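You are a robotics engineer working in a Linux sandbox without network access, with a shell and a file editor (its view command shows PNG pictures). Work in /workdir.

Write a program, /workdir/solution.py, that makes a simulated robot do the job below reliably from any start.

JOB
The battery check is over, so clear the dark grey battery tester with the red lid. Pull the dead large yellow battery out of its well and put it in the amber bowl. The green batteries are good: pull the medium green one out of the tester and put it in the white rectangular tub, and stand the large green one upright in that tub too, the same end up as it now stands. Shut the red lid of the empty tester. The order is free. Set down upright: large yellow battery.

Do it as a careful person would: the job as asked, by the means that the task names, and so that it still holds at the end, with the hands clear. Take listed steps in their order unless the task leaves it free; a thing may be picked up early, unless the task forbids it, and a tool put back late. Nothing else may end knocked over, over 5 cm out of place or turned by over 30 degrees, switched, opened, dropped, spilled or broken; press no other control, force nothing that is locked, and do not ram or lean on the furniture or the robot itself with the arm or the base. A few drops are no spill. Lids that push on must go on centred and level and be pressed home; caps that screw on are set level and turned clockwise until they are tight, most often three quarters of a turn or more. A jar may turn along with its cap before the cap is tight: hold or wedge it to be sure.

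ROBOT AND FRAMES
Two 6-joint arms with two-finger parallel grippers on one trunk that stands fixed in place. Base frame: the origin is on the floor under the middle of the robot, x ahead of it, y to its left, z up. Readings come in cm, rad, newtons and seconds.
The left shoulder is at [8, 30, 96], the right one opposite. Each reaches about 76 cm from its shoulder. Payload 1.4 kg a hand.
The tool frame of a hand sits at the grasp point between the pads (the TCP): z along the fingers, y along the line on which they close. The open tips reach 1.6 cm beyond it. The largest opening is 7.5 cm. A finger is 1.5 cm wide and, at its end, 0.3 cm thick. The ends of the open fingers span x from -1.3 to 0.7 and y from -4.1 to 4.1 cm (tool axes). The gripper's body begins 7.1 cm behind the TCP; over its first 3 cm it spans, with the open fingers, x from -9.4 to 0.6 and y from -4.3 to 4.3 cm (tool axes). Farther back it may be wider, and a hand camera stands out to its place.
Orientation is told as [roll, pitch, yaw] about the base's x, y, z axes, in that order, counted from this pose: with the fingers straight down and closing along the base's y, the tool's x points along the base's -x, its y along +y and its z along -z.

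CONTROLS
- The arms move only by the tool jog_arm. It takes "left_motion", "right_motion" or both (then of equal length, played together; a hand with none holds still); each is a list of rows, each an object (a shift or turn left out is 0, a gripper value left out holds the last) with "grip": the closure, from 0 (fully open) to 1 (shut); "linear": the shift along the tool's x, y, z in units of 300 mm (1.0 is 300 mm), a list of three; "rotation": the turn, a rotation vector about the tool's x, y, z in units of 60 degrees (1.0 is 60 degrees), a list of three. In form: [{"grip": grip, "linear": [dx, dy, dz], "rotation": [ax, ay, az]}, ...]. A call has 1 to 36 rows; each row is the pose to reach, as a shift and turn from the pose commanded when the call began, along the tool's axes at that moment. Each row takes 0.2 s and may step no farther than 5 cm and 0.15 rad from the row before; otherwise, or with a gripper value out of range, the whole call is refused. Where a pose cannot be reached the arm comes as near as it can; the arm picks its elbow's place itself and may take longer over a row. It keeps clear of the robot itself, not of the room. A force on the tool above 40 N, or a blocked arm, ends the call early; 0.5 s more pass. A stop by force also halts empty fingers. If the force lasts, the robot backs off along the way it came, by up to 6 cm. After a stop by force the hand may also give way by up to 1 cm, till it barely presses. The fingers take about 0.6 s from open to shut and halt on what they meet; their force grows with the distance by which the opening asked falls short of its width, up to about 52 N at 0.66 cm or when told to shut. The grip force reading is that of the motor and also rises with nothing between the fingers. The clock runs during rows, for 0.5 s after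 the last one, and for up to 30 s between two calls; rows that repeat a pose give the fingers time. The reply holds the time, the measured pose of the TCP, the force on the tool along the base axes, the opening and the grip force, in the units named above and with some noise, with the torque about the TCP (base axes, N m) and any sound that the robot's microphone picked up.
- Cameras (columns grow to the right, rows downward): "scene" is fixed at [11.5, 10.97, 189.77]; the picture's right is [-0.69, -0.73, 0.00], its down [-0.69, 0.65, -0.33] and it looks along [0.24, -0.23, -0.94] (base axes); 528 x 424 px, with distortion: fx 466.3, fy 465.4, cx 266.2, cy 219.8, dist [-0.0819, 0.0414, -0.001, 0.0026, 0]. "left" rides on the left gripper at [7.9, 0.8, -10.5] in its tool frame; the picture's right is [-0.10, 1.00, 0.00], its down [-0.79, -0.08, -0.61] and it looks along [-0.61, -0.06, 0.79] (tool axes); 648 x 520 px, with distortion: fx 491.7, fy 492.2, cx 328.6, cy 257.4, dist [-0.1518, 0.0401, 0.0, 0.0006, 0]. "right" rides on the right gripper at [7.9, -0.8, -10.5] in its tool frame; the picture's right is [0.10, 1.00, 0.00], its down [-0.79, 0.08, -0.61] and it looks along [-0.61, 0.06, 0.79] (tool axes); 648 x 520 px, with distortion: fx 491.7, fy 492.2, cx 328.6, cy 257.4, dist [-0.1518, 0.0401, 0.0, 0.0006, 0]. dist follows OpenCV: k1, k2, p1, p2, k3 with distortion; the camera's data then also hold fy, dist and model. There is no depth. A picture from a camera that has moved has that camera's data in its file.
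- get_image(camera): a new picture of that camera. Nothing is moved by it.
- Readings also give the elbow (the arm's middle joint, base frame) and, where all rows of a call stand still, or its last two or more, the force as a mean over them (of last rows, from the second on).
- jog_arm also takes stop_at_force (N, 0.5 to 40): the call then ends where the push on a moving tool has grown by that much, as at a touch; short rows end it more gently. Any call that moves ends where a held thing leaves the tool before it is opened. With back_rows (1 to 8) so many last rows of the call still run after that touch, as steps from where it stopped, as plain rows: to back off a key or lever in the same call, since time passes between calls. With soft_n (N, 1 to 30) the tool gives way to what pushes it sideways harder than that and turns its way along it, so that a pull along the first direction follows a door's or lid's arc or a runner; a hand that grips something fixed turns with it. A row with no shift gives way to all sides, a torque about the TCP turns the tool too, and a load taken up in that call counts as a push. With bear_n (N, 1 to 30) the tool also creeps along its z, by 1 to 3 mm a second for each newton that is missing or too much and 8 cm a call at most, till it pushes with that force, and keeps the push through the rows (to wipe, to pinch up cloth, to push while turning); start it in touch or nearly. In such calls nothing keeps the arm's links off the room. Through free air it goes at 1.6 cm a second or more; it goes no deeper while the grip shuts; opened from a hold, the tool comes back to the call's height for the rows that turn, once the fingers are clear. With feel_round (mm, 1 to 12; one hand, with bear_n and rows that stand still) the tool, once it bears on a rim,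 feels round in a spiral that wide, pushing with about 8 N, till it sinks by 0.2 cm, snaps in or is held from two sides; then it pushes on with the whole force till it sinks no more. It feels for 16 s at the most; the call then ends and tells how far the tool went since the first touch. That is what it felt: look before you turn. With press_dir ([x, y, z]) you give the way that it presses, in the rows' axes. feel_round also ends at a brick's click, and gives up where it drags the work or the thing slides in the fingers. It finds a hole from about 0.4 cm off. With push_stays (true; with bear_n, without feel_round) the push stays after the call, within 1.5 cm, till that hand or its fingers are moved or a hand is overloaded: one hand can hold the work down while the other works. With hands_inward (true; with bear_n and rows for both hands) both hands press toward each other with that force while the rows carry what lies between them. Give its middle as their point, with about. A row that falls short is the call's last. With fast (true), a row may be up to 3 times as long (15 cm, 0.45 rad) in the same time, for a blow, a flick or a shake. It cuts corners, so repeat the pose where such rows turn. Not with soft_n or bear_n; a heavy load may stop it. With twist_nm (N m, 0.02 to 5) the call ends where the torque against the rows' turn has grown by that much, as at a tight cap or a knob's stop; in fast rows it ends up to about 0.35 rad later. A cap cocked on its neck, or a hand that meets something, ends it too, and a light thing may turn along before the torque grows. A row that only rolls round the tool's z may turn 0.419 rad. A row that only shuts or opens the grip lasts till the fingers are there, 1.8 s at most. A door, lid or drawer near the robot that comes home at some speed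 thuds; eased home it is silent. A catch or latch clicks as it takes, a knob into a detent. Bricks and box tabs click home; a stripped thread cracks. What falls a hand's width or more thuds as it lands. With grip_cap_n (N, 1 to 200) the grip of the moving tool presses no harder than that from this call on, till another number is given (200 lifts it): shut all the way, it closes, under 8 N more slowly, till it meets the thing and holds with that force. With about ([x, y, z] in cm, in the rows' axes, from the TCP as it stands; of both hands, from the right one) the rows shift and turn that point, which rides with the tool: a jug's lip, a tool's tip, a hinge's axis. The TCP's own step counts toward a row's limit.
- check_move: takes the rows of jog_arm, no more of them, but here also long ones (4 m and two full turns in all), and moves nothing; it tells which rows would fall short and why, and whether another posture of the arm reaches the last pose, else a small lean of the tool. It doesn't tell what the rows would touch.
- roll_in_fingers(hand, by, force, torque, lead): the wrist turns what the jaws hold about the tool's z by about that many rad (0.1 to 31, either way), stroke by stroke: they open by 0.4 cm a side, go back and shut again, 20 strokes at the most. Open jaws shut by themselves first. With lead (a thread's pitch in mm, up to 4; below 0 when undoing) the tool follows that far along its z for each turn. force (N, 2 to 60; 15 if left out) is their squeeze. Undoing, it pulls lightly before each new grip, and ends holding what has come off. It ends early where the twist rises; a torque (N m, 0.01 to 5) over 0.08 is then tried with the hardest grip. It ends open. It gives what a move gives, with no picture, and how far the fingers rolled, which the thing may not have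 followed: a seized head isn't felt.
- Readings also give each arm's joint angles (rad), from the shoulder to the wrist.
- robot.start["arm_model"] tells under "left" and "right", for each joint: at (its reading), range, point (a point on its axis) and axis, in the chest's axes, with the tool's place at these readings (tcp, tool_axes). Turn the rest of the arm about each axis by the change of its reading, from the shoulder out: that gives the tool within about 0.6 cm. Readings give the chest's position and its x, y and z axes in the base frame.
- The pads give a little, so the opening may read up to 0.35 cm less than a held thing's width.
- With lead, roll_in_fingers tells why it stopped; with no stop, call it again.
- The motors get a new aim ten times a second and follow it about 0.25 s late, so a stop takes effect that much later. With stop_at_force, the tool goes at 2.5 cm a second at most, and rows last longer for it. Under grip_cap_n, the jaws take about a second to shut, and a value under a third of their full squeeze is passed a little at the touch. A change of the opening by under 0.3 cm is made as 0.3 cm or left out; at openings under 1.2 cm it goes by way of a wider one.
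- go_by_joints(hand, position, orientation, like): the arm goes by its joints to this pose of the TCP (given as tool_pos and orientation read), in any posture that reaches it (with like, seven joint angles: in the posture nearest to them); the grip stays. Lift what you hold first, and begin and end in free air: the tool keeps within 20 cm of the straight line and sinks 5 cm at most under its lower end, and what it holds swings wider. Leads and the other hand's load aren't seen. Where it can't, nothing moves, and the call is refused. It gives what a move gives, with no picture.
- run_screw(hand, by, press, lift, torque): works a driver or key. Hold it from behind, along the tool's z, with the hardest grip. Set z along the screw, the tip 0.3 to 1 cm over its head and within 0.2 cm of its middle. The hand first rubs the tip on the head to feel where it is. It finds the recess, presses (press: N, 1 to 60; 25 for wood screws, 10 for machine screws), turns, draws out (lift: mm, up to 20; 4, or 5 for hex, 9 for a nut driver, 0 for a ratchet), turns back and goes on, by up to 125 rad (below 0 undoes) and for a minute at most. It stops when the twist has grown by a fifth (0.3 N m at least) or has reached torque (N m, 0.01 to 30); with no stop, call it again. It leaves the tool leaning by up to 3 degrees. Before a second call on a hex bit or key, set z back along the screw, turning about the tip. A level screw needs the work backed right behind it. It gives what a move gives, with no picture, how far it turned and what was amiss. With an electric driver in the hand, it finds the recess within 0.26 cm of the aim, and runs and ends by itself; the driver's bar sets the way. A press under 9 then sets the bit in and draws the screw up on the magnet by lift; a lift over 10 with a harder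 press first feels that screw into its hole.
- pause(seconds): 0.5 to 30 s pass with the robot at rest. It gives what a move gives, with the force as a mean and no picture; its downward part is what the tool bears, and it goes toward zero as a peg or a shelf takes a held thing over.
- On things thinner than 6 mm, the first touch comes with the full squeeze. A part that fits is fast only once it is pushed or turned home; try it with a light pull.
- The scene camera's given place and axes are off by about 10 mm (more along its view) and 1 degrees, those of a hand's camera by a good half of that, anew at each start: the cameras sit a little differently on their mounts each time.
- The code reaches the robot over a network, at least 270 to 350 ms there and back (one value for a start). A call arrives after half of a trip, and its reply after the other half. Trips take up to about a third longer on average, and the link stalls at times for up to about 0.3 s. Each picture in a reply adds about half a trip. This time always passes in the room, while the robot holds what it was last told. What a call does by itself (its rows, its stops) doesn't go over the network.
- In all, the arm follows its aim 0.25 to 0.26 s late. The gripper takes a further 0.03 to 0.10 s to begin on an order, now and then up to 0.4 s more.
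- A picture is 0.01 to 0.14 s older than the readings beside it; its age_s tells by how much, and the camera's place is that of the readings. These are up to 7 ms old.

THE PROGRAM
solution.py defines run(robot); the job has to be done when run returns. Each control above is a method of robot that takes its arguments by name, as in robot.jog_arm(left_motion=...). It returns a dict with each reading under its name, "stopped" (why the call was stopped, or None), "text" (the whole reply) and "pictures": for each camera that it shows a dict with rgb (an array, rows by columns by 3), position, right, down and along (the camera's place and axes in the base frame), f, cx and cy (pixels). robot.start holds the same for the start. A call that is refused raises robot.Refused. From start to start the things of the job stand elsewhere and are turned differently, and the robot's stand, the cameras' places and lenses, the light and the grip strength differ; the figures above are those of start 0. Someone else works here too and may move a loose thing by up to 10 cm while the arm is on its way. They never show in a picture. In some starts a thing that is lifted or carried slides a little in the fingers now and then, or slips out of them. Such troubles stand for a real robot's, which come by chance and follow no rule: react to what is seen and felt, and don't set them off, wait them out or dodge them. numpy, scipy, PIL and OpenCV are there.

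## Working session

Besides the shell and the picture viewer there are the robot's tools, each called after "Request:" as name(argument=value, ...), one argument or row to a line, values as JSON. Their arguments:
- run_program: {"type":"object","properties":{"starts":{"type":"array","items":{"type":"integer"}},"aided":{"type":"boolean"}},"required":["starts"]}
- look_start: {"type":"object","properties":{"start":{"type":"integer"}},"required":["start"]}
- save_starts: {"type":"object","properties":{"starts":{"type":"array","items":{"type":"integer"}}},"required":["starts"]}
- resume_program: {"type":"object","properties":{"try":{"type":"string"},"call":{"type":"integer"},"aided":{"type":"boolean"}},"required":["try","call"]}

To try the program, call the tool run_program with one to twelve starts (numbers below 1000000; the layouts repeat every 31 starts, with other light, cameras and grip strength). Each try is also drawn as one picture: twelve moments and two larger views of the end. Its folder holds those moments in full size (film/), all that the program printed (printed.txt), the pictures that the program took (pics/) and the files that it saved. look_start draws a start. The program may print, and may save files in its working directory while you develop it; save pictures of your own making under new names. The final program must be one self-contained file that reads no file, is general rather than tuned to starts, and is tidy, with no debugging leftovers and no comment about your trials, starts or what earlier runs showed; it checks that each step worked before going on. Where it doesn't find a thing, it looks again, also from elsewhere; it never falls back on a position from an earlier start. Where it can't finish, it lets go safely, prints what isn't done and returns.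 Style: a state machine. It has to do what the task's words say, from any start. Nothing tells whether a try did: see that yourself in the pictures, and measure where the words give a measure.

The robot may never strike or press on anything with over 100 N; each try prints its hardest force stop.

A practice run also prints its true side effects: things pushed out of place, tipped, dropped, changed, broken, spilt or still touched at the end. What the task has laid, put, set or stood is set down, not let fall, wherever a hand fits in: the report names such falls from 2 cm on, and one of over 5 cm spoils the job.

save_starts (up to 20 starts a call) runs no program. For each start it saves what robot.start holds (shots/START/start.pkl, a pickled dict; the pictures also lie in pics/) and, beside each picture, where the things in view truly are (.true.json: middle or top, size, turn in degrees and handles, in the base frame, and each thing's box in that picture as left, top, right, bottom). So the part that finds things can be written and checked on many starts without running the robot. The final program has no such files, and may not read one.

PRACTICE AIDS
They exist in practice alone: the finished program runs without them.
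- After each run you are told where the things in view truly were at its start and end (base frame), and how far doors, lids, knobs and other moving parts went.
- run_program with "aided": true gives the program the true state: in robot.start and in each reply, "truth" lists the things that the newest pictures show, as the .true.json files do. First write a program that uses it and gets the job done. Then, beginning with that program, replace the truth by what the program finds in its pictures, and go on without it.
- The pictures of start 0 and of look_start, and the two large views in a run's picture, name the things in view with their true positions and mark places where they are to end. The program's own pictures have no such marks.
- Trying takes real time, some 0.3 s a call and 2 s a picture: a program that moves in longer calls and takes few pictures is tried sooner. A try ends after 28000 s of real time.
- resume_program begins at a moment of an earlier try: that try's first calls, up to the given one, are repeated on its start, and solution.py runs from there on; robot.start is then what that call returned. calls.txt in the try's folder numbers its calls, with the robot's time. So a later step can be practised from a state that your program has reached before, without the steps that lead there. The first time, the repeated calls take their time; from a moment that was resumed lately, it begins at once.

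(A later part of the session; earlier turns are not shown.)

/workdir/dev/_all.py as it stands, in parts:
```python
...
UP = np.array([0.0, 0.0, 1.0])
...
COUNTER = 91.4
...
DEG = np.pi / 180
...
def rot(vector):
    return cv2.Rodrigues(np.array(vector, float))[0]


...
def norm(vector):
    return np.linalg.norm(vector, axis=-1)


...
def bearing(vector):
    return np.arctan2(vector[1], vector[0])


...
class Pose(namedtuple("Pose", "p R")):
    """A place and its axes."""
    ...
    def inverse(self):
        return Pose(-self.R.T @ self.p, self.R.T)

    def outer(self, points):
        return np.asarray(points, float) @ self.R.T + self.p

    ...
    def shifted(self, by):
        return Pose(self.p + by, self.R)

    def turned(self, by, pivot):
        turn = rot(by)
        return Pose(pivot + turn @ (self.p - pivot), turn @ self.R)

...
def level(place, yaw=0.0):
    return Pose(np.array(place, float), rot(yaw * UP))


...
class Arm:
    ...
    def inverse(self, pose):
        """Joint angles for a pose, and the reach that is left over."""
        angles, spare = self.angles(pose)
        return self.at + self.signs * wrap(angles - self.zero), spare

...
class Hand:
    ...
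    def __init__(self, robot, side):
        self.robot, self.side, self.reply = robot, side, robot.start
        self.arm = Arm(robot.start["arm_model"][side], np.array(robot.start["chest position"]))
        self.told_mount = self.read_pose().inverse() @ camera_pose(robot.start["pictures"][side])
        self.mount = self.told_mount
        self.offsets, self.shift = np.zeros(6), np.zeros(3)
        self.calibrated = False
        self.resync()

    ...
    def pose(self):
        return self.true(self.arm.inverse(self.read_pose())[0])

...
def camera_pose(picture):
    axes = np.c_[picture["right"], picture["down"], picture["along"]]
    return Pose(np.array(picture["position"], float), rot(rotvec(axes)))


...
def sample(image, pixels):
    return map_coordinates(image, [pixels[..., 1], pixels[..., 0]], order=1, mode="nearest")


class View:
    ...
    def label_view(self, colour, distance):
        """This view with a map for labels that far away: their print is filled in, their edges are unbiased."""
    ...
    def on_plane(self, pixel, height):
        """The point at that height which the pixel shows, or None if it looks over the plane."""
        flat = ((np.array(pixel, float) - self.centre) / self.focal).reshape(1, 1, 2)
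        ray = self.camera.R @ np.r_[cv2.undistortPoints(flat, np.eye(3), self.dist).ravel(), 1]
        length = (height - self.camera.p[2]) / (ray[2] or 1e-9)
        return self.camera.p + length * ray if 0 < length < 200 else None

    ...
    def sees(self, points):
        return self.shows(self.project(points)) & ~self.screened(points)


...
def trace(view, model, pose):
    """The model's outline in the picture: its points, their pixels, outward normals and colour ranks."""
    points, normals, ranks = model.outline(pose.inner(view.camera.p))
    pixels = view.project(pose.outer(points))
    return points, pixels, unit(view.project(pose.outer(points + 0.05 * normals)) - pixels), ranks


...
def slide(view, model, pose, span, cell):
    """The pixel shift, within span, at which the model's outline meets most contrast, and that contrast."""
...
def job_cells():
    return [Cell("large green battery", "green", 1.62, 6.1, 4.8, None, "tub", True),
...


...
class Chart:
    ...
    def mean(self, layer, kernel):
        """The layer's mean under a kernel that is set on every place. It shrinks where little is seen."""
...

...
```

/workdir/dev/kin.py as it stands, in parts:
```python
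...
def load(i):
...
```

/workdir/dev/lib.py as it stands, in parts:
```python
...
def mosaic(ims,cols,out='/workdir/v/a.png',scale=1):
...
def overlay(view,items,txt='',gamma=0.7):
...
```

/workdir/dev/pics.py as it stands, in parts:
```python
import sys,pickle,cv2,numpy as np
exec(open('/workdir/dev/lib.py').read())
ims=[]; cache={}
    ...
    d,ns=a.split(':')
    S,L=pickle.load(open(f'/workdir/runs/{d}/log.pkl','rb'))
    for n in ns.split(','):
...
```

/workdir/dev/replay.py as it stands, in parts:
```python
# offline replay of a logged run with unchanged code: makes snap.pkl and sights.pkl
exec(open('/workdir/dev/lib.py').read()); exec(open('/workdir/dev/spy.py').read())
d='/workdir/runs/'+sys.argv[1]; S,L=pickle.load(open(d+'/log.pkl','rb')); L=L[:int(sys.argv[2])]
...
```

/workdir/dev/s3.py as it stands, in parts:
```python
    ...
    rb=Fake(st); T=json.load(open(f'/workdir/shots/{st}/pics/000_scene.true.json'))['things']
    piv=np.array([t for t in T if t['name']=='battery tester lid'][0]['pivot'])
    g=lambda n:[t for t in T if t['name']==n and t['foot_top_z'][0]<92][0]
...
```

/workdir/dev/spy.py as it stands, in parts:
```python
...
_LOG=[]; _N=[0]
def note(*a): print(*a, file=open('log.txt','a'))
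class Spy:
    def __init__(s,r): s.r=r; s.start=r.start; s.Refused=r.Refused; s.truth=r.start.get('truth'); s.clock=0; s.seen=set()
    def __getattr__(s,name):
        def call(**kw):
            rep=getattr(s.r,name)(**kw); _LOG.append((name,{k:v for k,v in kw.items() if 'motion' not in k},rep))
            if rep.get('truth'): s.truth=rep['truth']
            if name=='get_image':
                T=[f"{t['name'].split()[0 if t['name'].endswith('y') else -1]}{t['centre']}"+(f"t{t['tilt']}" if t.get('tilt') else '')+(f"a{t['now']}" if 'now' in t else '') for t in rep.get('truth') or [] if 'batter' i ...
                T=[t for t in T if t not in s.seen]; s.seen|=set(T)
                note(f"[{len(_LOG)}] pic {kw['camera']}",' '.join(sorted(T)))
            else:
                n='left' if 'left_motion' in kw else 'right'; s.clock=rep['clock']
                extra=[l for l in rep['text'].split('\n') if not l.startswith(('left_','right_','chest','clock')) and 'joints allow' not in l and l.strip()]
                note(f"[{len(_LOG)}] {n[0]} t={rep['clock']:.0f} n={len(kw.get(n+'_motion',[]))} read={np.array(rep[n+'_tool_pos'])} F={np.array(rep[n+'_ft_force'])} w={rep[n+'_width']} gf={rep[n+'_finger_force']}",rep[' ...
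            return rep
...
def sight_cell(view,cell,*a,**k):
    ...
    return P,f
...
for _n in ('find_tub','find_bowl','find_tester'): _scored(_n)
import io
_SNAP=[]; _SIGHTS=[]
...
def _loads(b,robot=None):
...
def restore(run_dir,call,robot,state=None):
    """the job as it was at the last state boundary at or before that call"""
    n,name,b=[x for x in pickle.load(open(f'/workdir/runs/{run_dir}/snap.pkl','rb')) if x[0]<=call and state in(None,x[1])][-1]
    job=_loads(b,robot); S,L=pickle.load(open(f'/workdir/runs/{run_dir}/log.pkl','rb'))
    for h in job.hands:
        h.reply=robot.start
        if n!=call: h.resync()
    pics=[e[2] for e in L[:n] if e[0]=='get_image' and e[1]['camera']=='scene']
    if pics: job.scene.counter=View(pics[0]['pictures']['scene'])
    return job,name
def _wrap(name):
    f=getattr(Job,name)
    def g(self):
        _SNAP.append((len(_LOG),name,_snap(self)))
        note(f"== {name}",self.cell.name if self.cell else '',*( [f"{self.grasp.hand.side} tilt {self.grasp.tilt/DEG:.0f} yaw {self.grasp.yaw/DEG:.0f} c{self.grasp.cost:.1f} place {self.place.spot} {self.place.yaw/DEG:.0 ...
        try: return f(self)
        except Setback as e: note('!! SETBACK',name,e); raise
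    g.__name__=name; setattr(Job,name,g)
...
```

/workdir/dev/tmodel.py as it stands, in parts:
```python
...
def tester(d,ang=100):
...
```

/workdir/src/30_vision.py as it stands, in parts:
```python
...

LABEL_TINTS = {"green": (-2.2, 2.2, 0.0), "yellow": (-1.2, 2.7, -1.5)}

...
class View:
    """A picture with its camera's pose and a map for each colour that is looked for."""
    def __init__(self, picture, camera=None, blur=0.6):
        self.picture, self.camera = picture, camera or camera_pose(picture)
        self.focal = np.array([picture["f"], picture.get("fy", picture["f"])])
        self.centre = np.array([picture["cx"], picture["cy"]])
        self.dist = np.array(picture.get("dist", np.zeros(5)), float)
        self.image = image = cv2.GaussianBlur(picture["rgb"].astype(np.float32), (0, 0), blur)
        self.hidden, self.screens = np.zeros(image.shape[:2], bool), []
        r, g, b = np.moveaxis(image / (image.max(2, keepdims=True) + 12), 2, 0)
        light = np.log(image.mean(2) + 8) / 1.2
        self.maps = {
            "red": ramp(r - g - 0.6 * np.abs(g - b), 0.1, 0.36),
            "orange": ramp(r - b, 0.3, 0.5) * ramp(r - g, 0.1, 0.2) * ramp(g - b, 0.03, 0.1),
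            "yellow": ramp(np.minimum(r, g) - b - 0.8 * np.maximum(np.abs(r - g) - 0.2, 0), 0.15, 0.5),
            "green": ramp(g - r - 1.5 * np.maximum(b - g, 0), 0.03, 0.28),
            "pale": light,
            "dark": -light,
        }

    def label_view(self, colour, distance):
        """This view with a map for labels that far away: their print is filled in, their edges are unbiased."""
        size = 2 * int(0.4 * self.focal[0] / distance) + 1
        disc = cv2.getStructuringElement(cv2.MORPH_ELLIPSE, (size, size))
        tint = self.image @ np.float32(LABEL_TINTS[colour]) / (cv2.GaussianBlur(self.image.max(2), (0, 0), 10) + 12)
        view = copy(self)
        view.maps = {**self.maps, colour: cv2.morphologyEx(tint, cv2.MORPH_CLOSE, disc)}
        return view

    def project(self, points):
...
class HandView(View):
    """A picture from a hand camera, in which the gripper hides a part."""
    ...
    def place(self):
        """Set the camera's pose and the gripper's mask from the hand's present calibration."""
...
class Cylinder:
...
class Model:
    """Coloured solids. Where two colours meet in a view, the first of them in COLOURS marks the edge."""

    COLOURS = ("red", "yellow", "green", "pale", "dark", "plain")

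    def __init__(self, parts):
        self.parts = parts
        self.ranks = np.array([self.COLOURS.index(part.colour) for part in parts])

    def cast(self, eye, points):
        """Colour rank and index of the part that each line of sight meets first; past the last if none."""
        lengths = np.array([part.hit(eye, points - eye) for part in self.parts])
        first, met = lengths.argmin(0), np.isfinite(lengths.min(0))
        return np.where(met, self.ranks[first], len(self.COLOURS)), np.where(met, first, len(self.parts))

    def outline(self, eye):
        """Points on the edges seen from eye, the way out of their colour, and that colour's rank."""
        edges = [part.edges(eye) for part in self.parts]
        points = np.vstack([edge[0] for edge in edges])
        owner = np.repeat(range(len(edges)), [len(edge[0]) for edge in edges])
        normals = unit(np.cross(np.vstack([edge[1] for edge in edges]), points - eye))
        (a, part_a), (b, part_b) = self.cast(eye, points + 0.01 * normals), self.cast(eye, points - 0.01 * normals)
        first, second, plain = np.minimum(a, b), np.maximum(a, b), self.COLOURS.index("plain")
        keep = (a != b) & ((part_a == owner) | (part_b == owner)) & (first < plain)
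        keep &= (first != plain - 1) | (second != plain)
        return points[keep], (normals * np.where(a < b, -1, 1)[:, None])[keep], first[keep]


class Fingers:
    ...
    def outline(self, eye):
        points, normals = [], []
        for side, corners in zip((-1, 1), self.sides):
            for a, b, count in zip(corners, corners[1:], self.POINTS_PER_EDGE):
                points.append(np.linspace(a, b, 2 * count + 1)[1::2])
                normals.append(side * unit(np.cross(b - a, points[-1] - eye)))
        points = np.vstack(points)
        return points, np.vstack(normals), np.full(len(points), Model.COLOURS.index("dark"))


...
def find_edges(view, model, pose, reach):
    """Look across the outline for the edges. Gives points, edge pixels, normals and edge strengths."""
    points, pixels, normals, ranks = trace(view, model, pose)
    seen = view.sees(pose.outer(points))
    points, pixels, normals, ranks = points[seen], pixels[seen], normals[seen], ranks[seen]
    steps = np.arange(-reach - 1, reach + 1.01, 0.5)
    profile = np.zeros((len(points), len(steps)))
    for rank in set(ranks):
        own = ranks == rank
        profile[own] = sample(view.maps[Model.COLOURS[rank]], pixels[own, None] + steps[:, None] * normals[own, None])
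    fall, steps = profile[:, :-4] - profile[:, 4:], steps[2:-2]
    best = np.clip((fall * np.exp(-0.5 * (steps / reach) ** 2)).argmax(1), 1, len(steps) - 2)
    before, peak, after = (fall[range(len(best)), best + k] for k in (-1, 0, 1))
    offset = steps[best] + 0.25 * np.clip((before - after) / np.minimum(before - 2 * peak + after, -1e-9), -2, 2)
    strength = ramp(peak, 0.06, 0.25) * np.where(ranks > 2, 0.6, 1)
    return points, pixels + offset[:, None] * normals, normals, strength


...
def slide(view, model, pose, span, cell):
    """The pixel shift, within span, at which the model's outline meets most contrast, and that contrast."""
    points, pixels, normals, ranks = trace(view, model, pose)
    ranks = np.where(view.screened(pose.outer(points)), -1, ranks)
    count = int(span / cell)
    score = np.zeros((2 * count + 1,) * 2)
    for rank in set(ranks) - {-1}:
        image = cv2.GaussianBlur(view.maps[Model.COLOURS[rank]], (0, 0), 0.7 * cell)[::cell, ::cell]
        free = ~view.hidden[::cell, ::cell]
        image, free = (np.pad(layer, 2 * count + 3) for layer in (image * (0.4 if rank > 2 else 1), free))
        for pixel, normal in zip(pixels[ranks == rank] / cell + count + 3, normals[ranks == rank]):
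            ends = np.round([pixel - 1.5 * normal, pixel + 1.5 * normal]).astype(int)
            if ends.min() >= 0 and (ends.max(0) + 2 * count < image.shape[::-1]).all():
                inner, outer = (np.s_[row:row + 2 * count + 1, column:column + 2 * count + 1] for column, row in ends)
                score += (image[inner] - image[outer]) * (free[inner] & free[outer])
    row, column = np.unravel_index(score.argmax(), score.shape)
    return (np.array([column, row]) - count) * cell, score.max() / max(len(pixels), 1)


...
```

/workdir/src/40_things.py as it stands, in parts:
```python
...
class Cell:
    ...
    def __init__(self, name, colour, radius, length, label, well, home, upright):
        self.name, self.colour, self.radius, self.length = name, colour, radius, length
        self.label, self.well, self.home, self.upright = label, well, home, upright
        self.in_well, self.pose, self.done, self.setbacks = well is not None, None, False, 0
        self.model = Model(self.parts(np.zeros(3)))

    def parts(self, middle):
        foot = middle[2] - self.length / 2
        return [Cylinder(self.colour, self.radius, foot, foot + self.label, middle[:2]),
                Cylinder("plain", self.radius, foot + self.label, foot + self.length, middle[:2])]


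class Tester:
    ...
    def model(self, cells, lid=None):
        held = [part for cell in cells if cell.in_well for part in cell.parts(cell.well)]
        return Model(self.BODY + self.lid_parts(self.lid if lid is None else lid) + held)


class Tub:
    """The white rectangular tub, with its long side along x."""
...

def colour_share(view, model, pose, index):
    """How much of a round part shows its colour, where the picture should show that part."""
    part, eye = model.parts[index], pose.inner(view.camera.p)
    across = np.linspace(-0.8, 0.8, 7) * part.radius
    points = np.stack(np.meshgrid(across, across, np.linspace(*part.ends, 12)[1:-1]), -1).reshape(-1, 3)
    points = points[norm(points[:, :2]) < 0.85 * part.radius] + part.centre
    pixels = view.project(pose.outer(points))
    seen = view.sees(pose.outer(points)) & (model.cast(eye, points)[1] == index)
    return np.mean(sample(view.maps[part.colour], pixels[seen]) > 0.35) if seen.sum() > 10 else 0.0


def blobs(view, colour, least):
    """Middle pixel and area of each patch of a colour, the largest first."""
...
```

```bash
cd /workdir && cat > dev/cases.py <<'E'
exec(open('/workdir/dev/lib.py').read()); exec(open('/workdir/dev/spy.py').read().split('def note')[0]); _t=open('/workdir/dev/spy.py').read()
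class Spy: pass
exec(_t[_t.index('import io'):_t.index('def _wrap')])
def mkview(pic,c):
    v=HandView.__new__(HandView); View.__init__(v,pic,blur=0.9); v.width=c['width']
    class H:
        mount=c['tool'].inverse()@c['camera']; true=staticmethod(lambda j:c['tool'])
    v.hand=H; v.joints=None; v.place(); v.screens=c['screens']; return v
def cases(runs):
    cells={c.name:c for c in job_cells()}
    for d in runs:
        S,L=pickle.load(open(f'/workdir/runs/{d}/log.pkl','rb')); seen=set()
        job=_loads([x for x in pickle.load(open(f'/workdir/runs/{d}/snap.pkl','rb')) if x[1]=='calibrate'][0][2])
        off=job.tester.pose.p-[t for t in S['truth'] if t['name']=='battery tester lid'][0]['pivot']; off[2]=0
        for b in pickle.load(open(f'/workdir/runs/{d}/sights.pkl','rb')):
            c=_loads(b)
            if c['n'] in seen: continue
            seen.add(c['n']); rep=L[c['n']-1][2]
            if c['side'] not in rep.get('pictures',{}) or L[c['n']-1][0]!='get_image': continue
            T=[t for t in rep['truth'] if t['name']==c['cell'].split()[0]+' battery' and norm(t['centre']+off-c['pose'].p)<5]
            if T: yield d,c,mkview(rep['pictures'][c['side']],c),cells[c['cell']],np.array(T[0]['centre'])+off,T[0]['tilt']
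def crop(v,cell,P,txt,size=190):
    im=overlay(v,[(cell.model,P)])[::-1,::-1]; r=int(2100/norm(P.p-v.camera.p)); u=v.project(P.p)
    im=np.ascontiguousarray(cv2.resize(cv2.getRectSubPix(np.ascontiguousarray(im),(2*r,2*r),tuple(map(float,u))),(size,size),interpolation=cv2.INTER_AREA)[::-1,::-1])
    cv2.putText(im,txt,(2,14),0,0.45,(255,0,255),1); return im
E
cat > dev/t7.py <<'E'
exec(open('/workdir/dev/cases.py').read())
E=[];ims=[]
for d,c,v,cell,truth,tilt in cases(sys.argv[1:] or [f'014_start{i}' for i in range(1,7)]):
    if tilt>30: continue
    P,f=sight_cell(v,cell,*c['args']); dist=norm(truth-v.camera.p); sc=lambda Q:norm(Q.p-v.camera.p)/dist
    E.append((sc(c['pose']),sc(P),c['found'],f))
    if abs(sc(P)-1)>0.06 or f<0.6:
        print(d,c['n'],cell.name,f'd={dist:.0f} old {E[-1][0]:.2f}/{c["found"]:.2f} new {sc(P):.2f}/{f:.2f}'); ims.append(crop(v,cell,P,f'{d[9:]}:{c["n"]} {sc(P):.2f} {f:.2f}'))
E=np.array(E); print(len(E),np.median(E,0),'rms',np.sqrt(((E[:,:2]-1)**2).mean(0)))
if ims: mosaic(ims[:32],8)
E
python3 - <<'E'
p='/workdir/src/30_vision.py'; s=open(p).read()
s=s.replace('''LABEL_TINTS = {"green": (-2.2, 2.2, 0.0), "yellow": (-1.2, 2.7, -1.5)}''','''LABEL_TINTS = {"green": (-2.2, 2.2, 0.0), "yellow": (-1.2, 2.7, -1.5)}''')
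s=s.replace('''        view.maps = {**self.maps, colour: cv2.morphologyEx(tint, cv2.MORPH_CLOSE, disc)}
''','''        tint = cv2.morphologyEx(tint, cv2.MORPH_CLOSE, disc)
        tint = np.minimum(tint, np.maximum(0.4 * cv2.dilate(tint, disc), 0.25))
        view.maps = {**self.maps, colour: 2 * cv2.erode(tint, cv2.getStructuringElement(cv2.MORPH_CROSS, (3, 3)))}
''')
open(p,'w').write(s)
E
time python3 dev/t7.py
```

```text
014_start1 118 medium green battery d=34 old 1.05/0.00 new 1.09/0.00
014_start3 183 medium green battery d=29 old 1.05/0.92 new 1.09/0.84
014_start3 238 medium green battery d=29 old 1.02/0.65 new 1.17/0.78
014_start4 18 large green battery d=22 old 1.12/0.91 new 1.13/0.82
014_start4 23 large green battery d=20 old 1.03/0.14 new 1.05/0.00
014_start4 30 large green battery d=22 old 1.12/0.89 new 1.12/0.86
014_start4 35 large green battery d=20 old 0.99/0.11 new 1.00/0.12
014_start4 41 large green battery d=23 old 1.11/0.86 new 1.12/0.90
014_start4 46 large green battery d=21 old 0.99/0.16 new 1.06/0.00
014_start4 52 large green battery d=22 old 1.11/0.90 new 1.12/0.87
014_start4 57 large green battery d=20 old 0.99/0.13 new 1.05/0.00
014_start4 68 large green battery d=20 old 0.95/0.13 new 0.97/0.11
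014_start4 80 large green battery d=20 old 0.95/0.13 new 0.94/0.11
014_start5 101 medium green battery d=33 old 1.03/0.67 new 1.08/0.68
014_start6 21 large green battery d=20 old 1.08/0.89 new 1.10/0.86
83 [0.99 0.99 0.86 0.85] rms [0.04 0.05]
real	0m9.869s
user	0m9.721s
sys	0m0.302s
```

View /workdir/v/a.png

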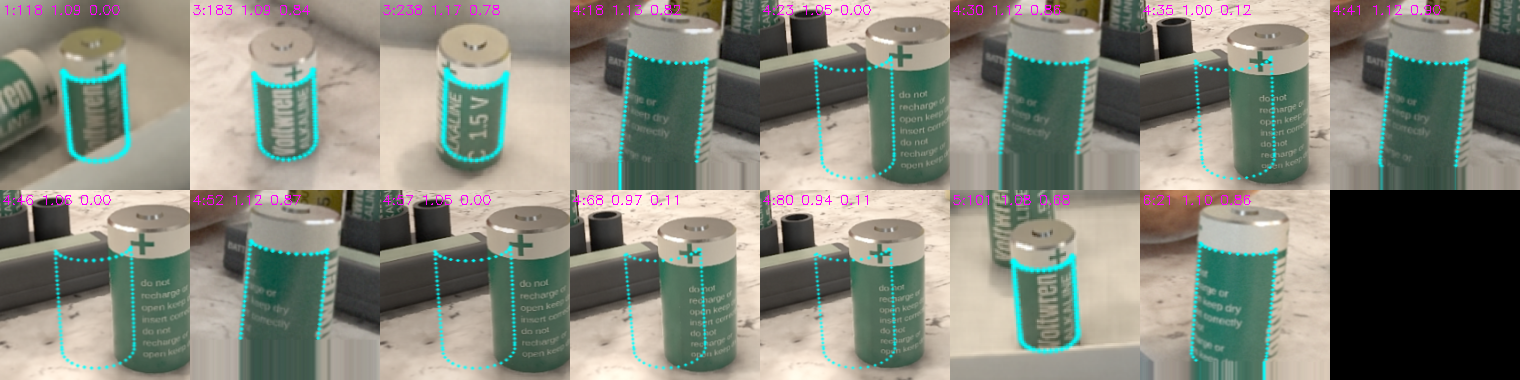

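```bash
cd /workdir && python3 - <<'E'
p='/workdir/src/30_vision.py'; s=open(p).read()
s=s.replace('''        tint = cv2.morphologyEx(tint, cv2.MORPH_CLOSE, disc)
        tint = np.minimum(tint, np.maximum(0.4 * cv2.dilate(tint, disc), 0.25))
        view.maps = {**self.maps, colour: 2 * cv2.erode(tint, cv2.getStructuringElement(cv2.MORPH_CROSS, (3, 3)))}
''','''        view.maps = {**self.maps, colour: cv2.morphologyEx(tint, cv2.MORPH_CLOSE, disc)}
''')
s=s.replace('''            "dark": -light,
''','''            "dark": -light,
            "bare": light,
''')
s=s.replace('''    """Coloured solids. Where two colours meet in a view, the first of them in COLOURS marks the edge."""

    COLOURS = ("red", "yellow", "green", "pale", "dark", "plain")
''','''    """Coloured solids. Where two colours meet in a view, the first of them in COLOURS marks the edge.

    A bare part may be lighter or darker than what lies behind it; a plain one only hides things.
    """

    COLOURS = ("red", "yellow", "green", "pale", "dark", "bare", "plain")
    DARK, BARE, PLAIN = 4, 5, 6
''')
s=s.replace('''        first, second, plain = np.minimum(a, b), np.maximum(a, b), self.COLOURS.index("plain")
        keep = (a != b) & ((part_a == owner) | (part_b == owner)) & (first < plain)
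        keep &= (first != plain - 1) | (second != plain)
''','''        first, second = np.minimum(a, b), np.maximum(a, b)
        keep = (a != b) & ((part_a == owner) | (part_b == owner)) & (first < self.PLAIN)
        keep &= (first != self.DARK) | (second != self.PLAIN)
''')
s=s.replace('''Model.COLOURS.index("dark"))''','''Model.DARK)''')
s=s.replace('''    fall, steps = profile[:, :-4] - profile[:, 4:], steps[2:-2]
''','''    fall, steps = profile[:, :-4] - profile[:, 4:], steps[2:-2]
    fall[ranks == Model.BARE] = 2 * np.abs(fall[ranks == Model.BARE])
''')
s=s.replace('''                score += (image[inner] - image[outer]) * (free[inner] & free[outer])
''','''                contrast = (image[inner] - image[outer]) * (free[inner] & free[outer])
                score += np.abs(contrast) if rank == Model.BARE else contrast
''')
open(p,'w').write(s)
p='/workdir/src/40_things.py'; s=open(p).read()
s=s.replace('''        self.model = Model(self.parts(np.zeros(3)))

    def parts(self, middle):
        foot = middle[2] - self.length / 2
        return [Cylinder(self.colour, self.radius, foot, foot + self.label, middle[:2]),
                Cylinder("plain", self.radius, foot + self.label, foot + self.length, middle[:2])]
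''','''        self.model = Model(self.parts(np.zeros(3), "bare"))

    def parts(self, middle, ends):
        """The label, the band above it and the metal foot."""
        foot, top = middle[2] - self.length / 2, middle[2] + self.length / 2
        return [Cylinder(self.colour, self.radius, foot + 0.04, foot + self.label, middle[:2]),
                Cylinder(ends, self.radius, foot + self.label, top - 0.15, middle[:2]),
                Cylinder(ends, self.radius - 0.03, foot, foot + 0.04, middle[:2])]
''')
s=s.replace('''cell.parts(cell.well)]''','''cell.parts(cell.well, "plain")]''')
open(p,'w').write(s)
E
cat >> dev/t7.py <<'E'
E
sed -i 's/if abs(sc(P)-1)>0.06 or f<0.6:/if abs(sc(P)-1)>0.045 or 0.2<f<0.65 or len(E)%9==0:/' dev/t7.py; time python3 dev/t7.py
```

```text
014_start1 34 large green battery d=13 old 0.94/0.94 new 0.94/0.88
014_start1 70 large yellow battery d=15 old 0.95/0.68 new 0.95/0.73
014_start1 77 large yellow battery d=15 old 0.95/0.74 new 0.95/0.76
014_start1 88 large yellow battery d=33 old 1.00/0.88 new 1.00/0.86
014_start1 102 medium green battery d=15 old 0.96/0.85 new 0.95/0.90
014_start2 31 large green battery d=14 old 0.95/0.94 new 0.95/0.86
014_start2 36 large green battery d=14 old 0.96/0.90 new 0.95/0.82
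014_start2 48 large green battery d=30 old 1.00/0.94 new 1.00/0.89
014_start3 35 large green battery d=17 old 0.99/0.77 new 0.97/0.66
014_start3 82 large green battery d=14 old 0.94/0.94 new 0.95/0.87
014_start3 93 large green battery d=29 old 0.99/0.90 new 0.99/0.83
014_start3 121 large yellow battery d=14 old 0.95/0.85 new 0.95/0.84
014_start3 202 medium green battery d=18 old 1.00/0.78 new 0.99/0.77
014_start4 23 large green battery d=20 old 1.03/0.14 new 0.94/0.18
014_start4 30 large green battery d=22 old 1.12/0.89 new 0.97/0.77
014_start4 68 large green battery d=20 old 0.95/0.13 new 0.95/0.21
014_start4 80 large green battery d=20 old 0.95/0.13 new 0.94/0.20
014_start5 31 large green battery d=14 old 0.95/0.95 new 0.95/0.89
014_start5 55 large yellow battery d=13 old 0.95/0.67 new 0.95/0.74
014_start5 58 large yellow battery d=13 old 0.95/0.63 new 0.94/0.68
014_start5 70 large yellow battery d=27 old 0.98/0.86 new 0.98/0.84
014_start6 21 large green battery d=20 old 1.08/0.89 new 1.08/0.72
014_start6 24 large green battery d=16 old 1.06/0.77 new 0.95/0.72
014_start6 29 large green battery d=17 old 0.96/0.78 new 0.95/0.79
014_start6 32 large green battery d=18 old 0.97/0.83 new 0.96/0.81
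014_start6 41 large green battery d=15 old 0.95/0.90 new 0.94/0.83
83 [0.99 0.98 0.86 0.81] rms [0.04 0.03]
real	0m10.022s
user	0m9.994s
sys	0m0.220s
```

View /workdir/v/a.png

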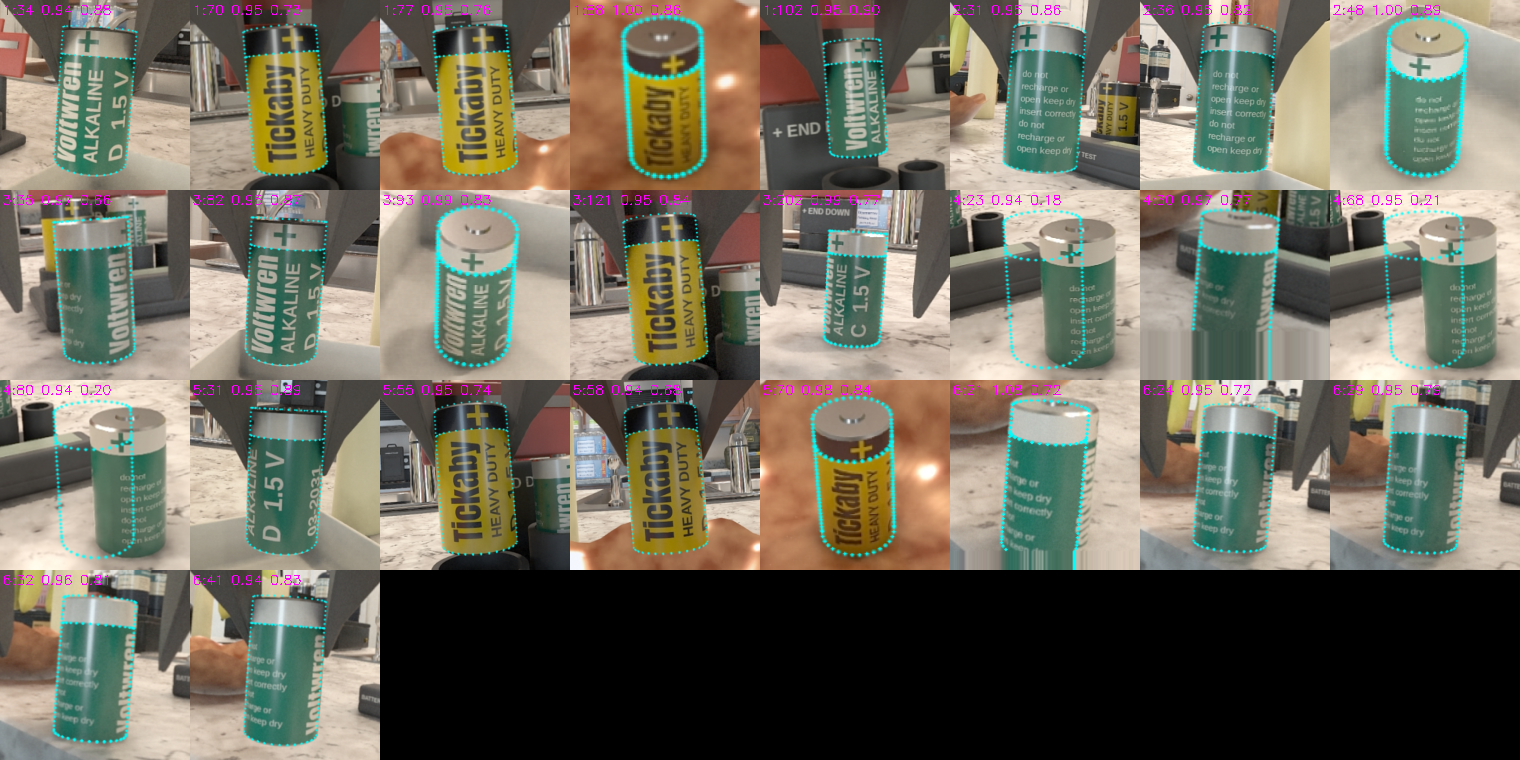

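```bash
cd /workdir && python3 - <<'E'
p='/workdir/src/40_things.py'; s=open(p).read()
s=s.replace('''def colour_share(view''','''def stands(pose):
    return pose.R[2, 2] > 0.8


def sight_resting(view, cell, guess, doubt):
    """Fit a battery that stands or lies within doubt cm of a guess."""
    turns = [0.02, 0.02, 0] if stands(guess) else [0.06, 0.06, 0.25]
    pose, found = sight_cell(view, cell, guess, [doubt, doubt, 0.6], turns)
    return level(pose.p) if stands(guess) else pose, found


def end_for_end(cell, pose):
    """The pose that leaves the label where it is and has the band at its other end."""
    return pose.turned(np.pi * pose.R[:, 0], pose.outer([0, 0, (cell.label - cell.length) / 2]))


def band_contrast(view, cell, pose):
    """How clearly the outline of the band shows, for telling the two ends of a lying battery apart."""
    points, pixels, normals, ranks = trace(view, cell.model, pose)
    band = (ranks == Model.BARE) & (points[:, 2] > cell.label - cell.length / 2 + 0.3) & view.sees(pose.outer(points))
    if band.sum() < 8:
        return None
    across = pixels[band, None] + np.arange(-4, 4.1, 0.5)[:, None] * normals[band, None]
    profile = sample(view.maps["bare"], across)
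    fall = profile[:, :-4] - profile[:, 4:]
    near = np.exp(-0.5 * (norm(points[band, None] - points[band]) / 0.35) ** 2)
    return np.minimum(np.abs(near @ fall / near.sum(1, keepdims=True)).max(1), 0.2).mean()


def spot_cell(view, cell, pixel, floor):
    """Fit a battery, standing or lying in any direction, to a patch of its colour."""
    postures = [(np.eye(3), cell.label / 2)]
    postures += [(rot(yaw * UP) @ rot([0, 90 * DEG, 0]), cell.radius) for yaw in np.arange(0, 360, 20) * DEG]
    distance = norm(view.on_plane(pixel, floor + cell.radius) - view.camera.p)
    labels, pixels_per_cm, guesses = view.label_view(cell.colour, distance), view.focal[0] / distance, []
    for axes, height in postures:
        guess = Pose(view.on_plane(pixel, floor + height) + (cell.length - cell.label) / 2 * axes[:, 2], axes)
        shift, contrast = slide(labels, cell.model, guess, 2 * pixels_per_cm, max(2, int(pixels_per_cm / 7)))
        guesses.append((contrast, guess.shifted(view.on_plane(pixel + shift, floor + height) - view.on_plane(pixel, floor + height))))
    tried = guesses[:1] + sorted(guesses[1:], key=lambda pair: pair[0])[-2:]
    return max((sight_resting(view, cell, guess, 3) for _, guess in tried), key=lambda pair: pair[1])


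def colour_share(view''')
open(p,'w').write(s)
E
cat > dev/t8.py <<'E'
exec(open('/workdir/dev/cases.py').read())
ims=[]
for d,base,lo,hi,ci,truth,u in (('014_start6','014_start6',43,70,0,[47.9,17.3,93.1],78),('015_start6','014_start6',1,17,0,[47.9,17.3,93.1],78),('014_start2','014_start2',128,150,2,[57.7,11,92.7],147),('014_start1','014_start1',118,119,0,[59.6,-8.8,93.4],None)):
    S,L=pickle.load(open(f'/workdir/runs/{d}/log.pkl','rb')); snaps=pickle.load(open(f'/workdir/runs/{base}/snap.pkl','rb'))
    job=_loads([x for x in snaps if x[1]=='choose'][0][2]); cell=job_cells()[ci]; last=S
    for i,(name,kw,rep) in enumerate(L[:hi],1):
        if name!='get_image': last=rep; continue
        if i<lo or kw['camera']=='scene': continue
        H=job.hands[kw['camera']=='right']; H.reply=last; pic=rep['pictures'][H.side]
        v=HandView(pic,H,H.arm.inverse(camera_pose(pic)@H.told_mount.inverse())[0]); v.screens=[(Tub.WALLS,job.scene.tub.pose),(job.tester.model([]),job.tester.pose)]
        for px,area in blobs(v,cell.colour,150)[:6]:
            m=v.on_plane(px,COUNTER+cell.radius)
            if m is None or norm(m-truth)>5: continue
            t=time.time(); P,f=spot_cell(v,cell,px,COUNTER); t=time.time()-t
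            txt=''
            if not stands(P):
                Q,g=sight_resting(v,cell,end_for_end(cell,P),1); b=[band_contrast(v,cell,x) for x in(P,Q)]
                txt=f'{bearing(P.R[:,2])/DEG:.0f} (true {u}) flipped f={g:.2f} band {[x and round(x,3) for x in b]}'
            print(d,i,f'{t:.1f}s',P.p-truth,f'f={f:.2f}',txt); ims.append(crop(v,cell,P,f'{d[9:]}:{i} {f:.2f}'))
mosaic(ims,8)
E
python3 dev/t8.py
```

```text
014_start6 43 0.4s [-0.41 -1.6  -0.55] f=0.67 -98 (true 78) flipped f=0.66 band [None, np.float64(0.17)]
014_start6 46 0.3s [-1.62  0.02 -0.33] f=0.51 14 (true 78) flipped f=0.00 band [np.float64(0.084), None]
014_start6 50 0.4s [-1.1  -1.47 -0.33] f=0.78 79 (true 78) flipped f=0.75 band [np.float64(0.136), np.float64(0.058)]
014_start6 52 0.4s [-0.69 -1.11 -0.42] f=0.91 78 (true 78) flipped f=0.70 band [np.float64(0.169), np.float64(0.031)]
014_start6 61 0.3s [-0.12  0.17 -1.9 ] f=0.78 -98 (true 78) flipped f=0.66 band [np.float64(0.109), np.float64(0.176)]
014_start6 64 0.3s [-1.18 -0.64 -0.33] f=0.88 76 (true 78) flipped f=0.54 band [np.float64(0.136), None]
014_start6 65 0.3s [-1.26 -0.59 -0.26] f=0.84 76 (true 78) flipped f=0.54 band [np.float64(0.136), None]
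014_start6 68 0.3s [-0.42 -0.77 -0.77] f=0.90 78 (true 78) flipped f=0.69 band [np.float64(0.139), None]
015_start6 2 0.4s [-0.75 -1.49 -0.47] f=0.90 78 (true 78) flipped f=0.80 band [np.float64(0.155), np.float64(0.041)]
015_start6 8 0.4s [-1.55 -1.34 -0.76] f=0.83 78 (true 78) flipped f=0.63 band [np.float64(0.094), np.float64(0.032)]
015_start6 11 0.4s [-1.63 -1.23 -0.72] f=0.74 78 (true 78) flipped f=0.56 band [np.float64(0.164), np.float64(0.057)]
015_start6 13 0.4s [-1.85 -1.28 -0.75] f=0.79 78 (true 78) flipped f=0.47 band [np.float64(0.161), np.float64(0.05)]
015_start6 15 0.4s [-2.06 -1.17  0.86] f=0.88 79 (true 78) flipped f=0.50 band [np.float64(0.11), np.float64(0.051)]
014_start2 135 0.3s [-0.23 -0.7  -0.21] f=0.75 146 (true 147) flipped f=0.60 band [np.float64(0.11), np.float64(0.141)]
014_start2 137 0.3s [-0.8   0.01  0.07] f=0.74 147 (true 147) flipped f=0.60 band [np.float64(0.121), np.float64(0.196)]
014_start2 140 0.4s [-0.34 -0.48 -0.54] f=0.91 146 (true 147) flipped f=0.87 band [np.float64(0.134), np.float64(0.038)]
014_start2 146 0.3s [-0.37 -0.28 -0.51] f=0.92 147 (true 147) flipped f=0.76 band [np.float64(0.147), np.float64(0.084)]
014_start1 118 0.3s [ 0.28  0.78 -0.2 ] f=0.79 87 (true None) flipped f=0.65 band [np.float64(0.06), np.float64(0.178)]
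014_start1 118 0.3s [-3.98 -3.57  0.46] f=0.00 
014_start1 119 0.3s [ 0.25  0.8  -0.19] f=0.77 88 (true None) flipped f=0.66 band [np.float64(0.062), np.float64(0.179)]
014_start1 119 0.3s [-4.02 -3.54  0.49] f=0.00 
```

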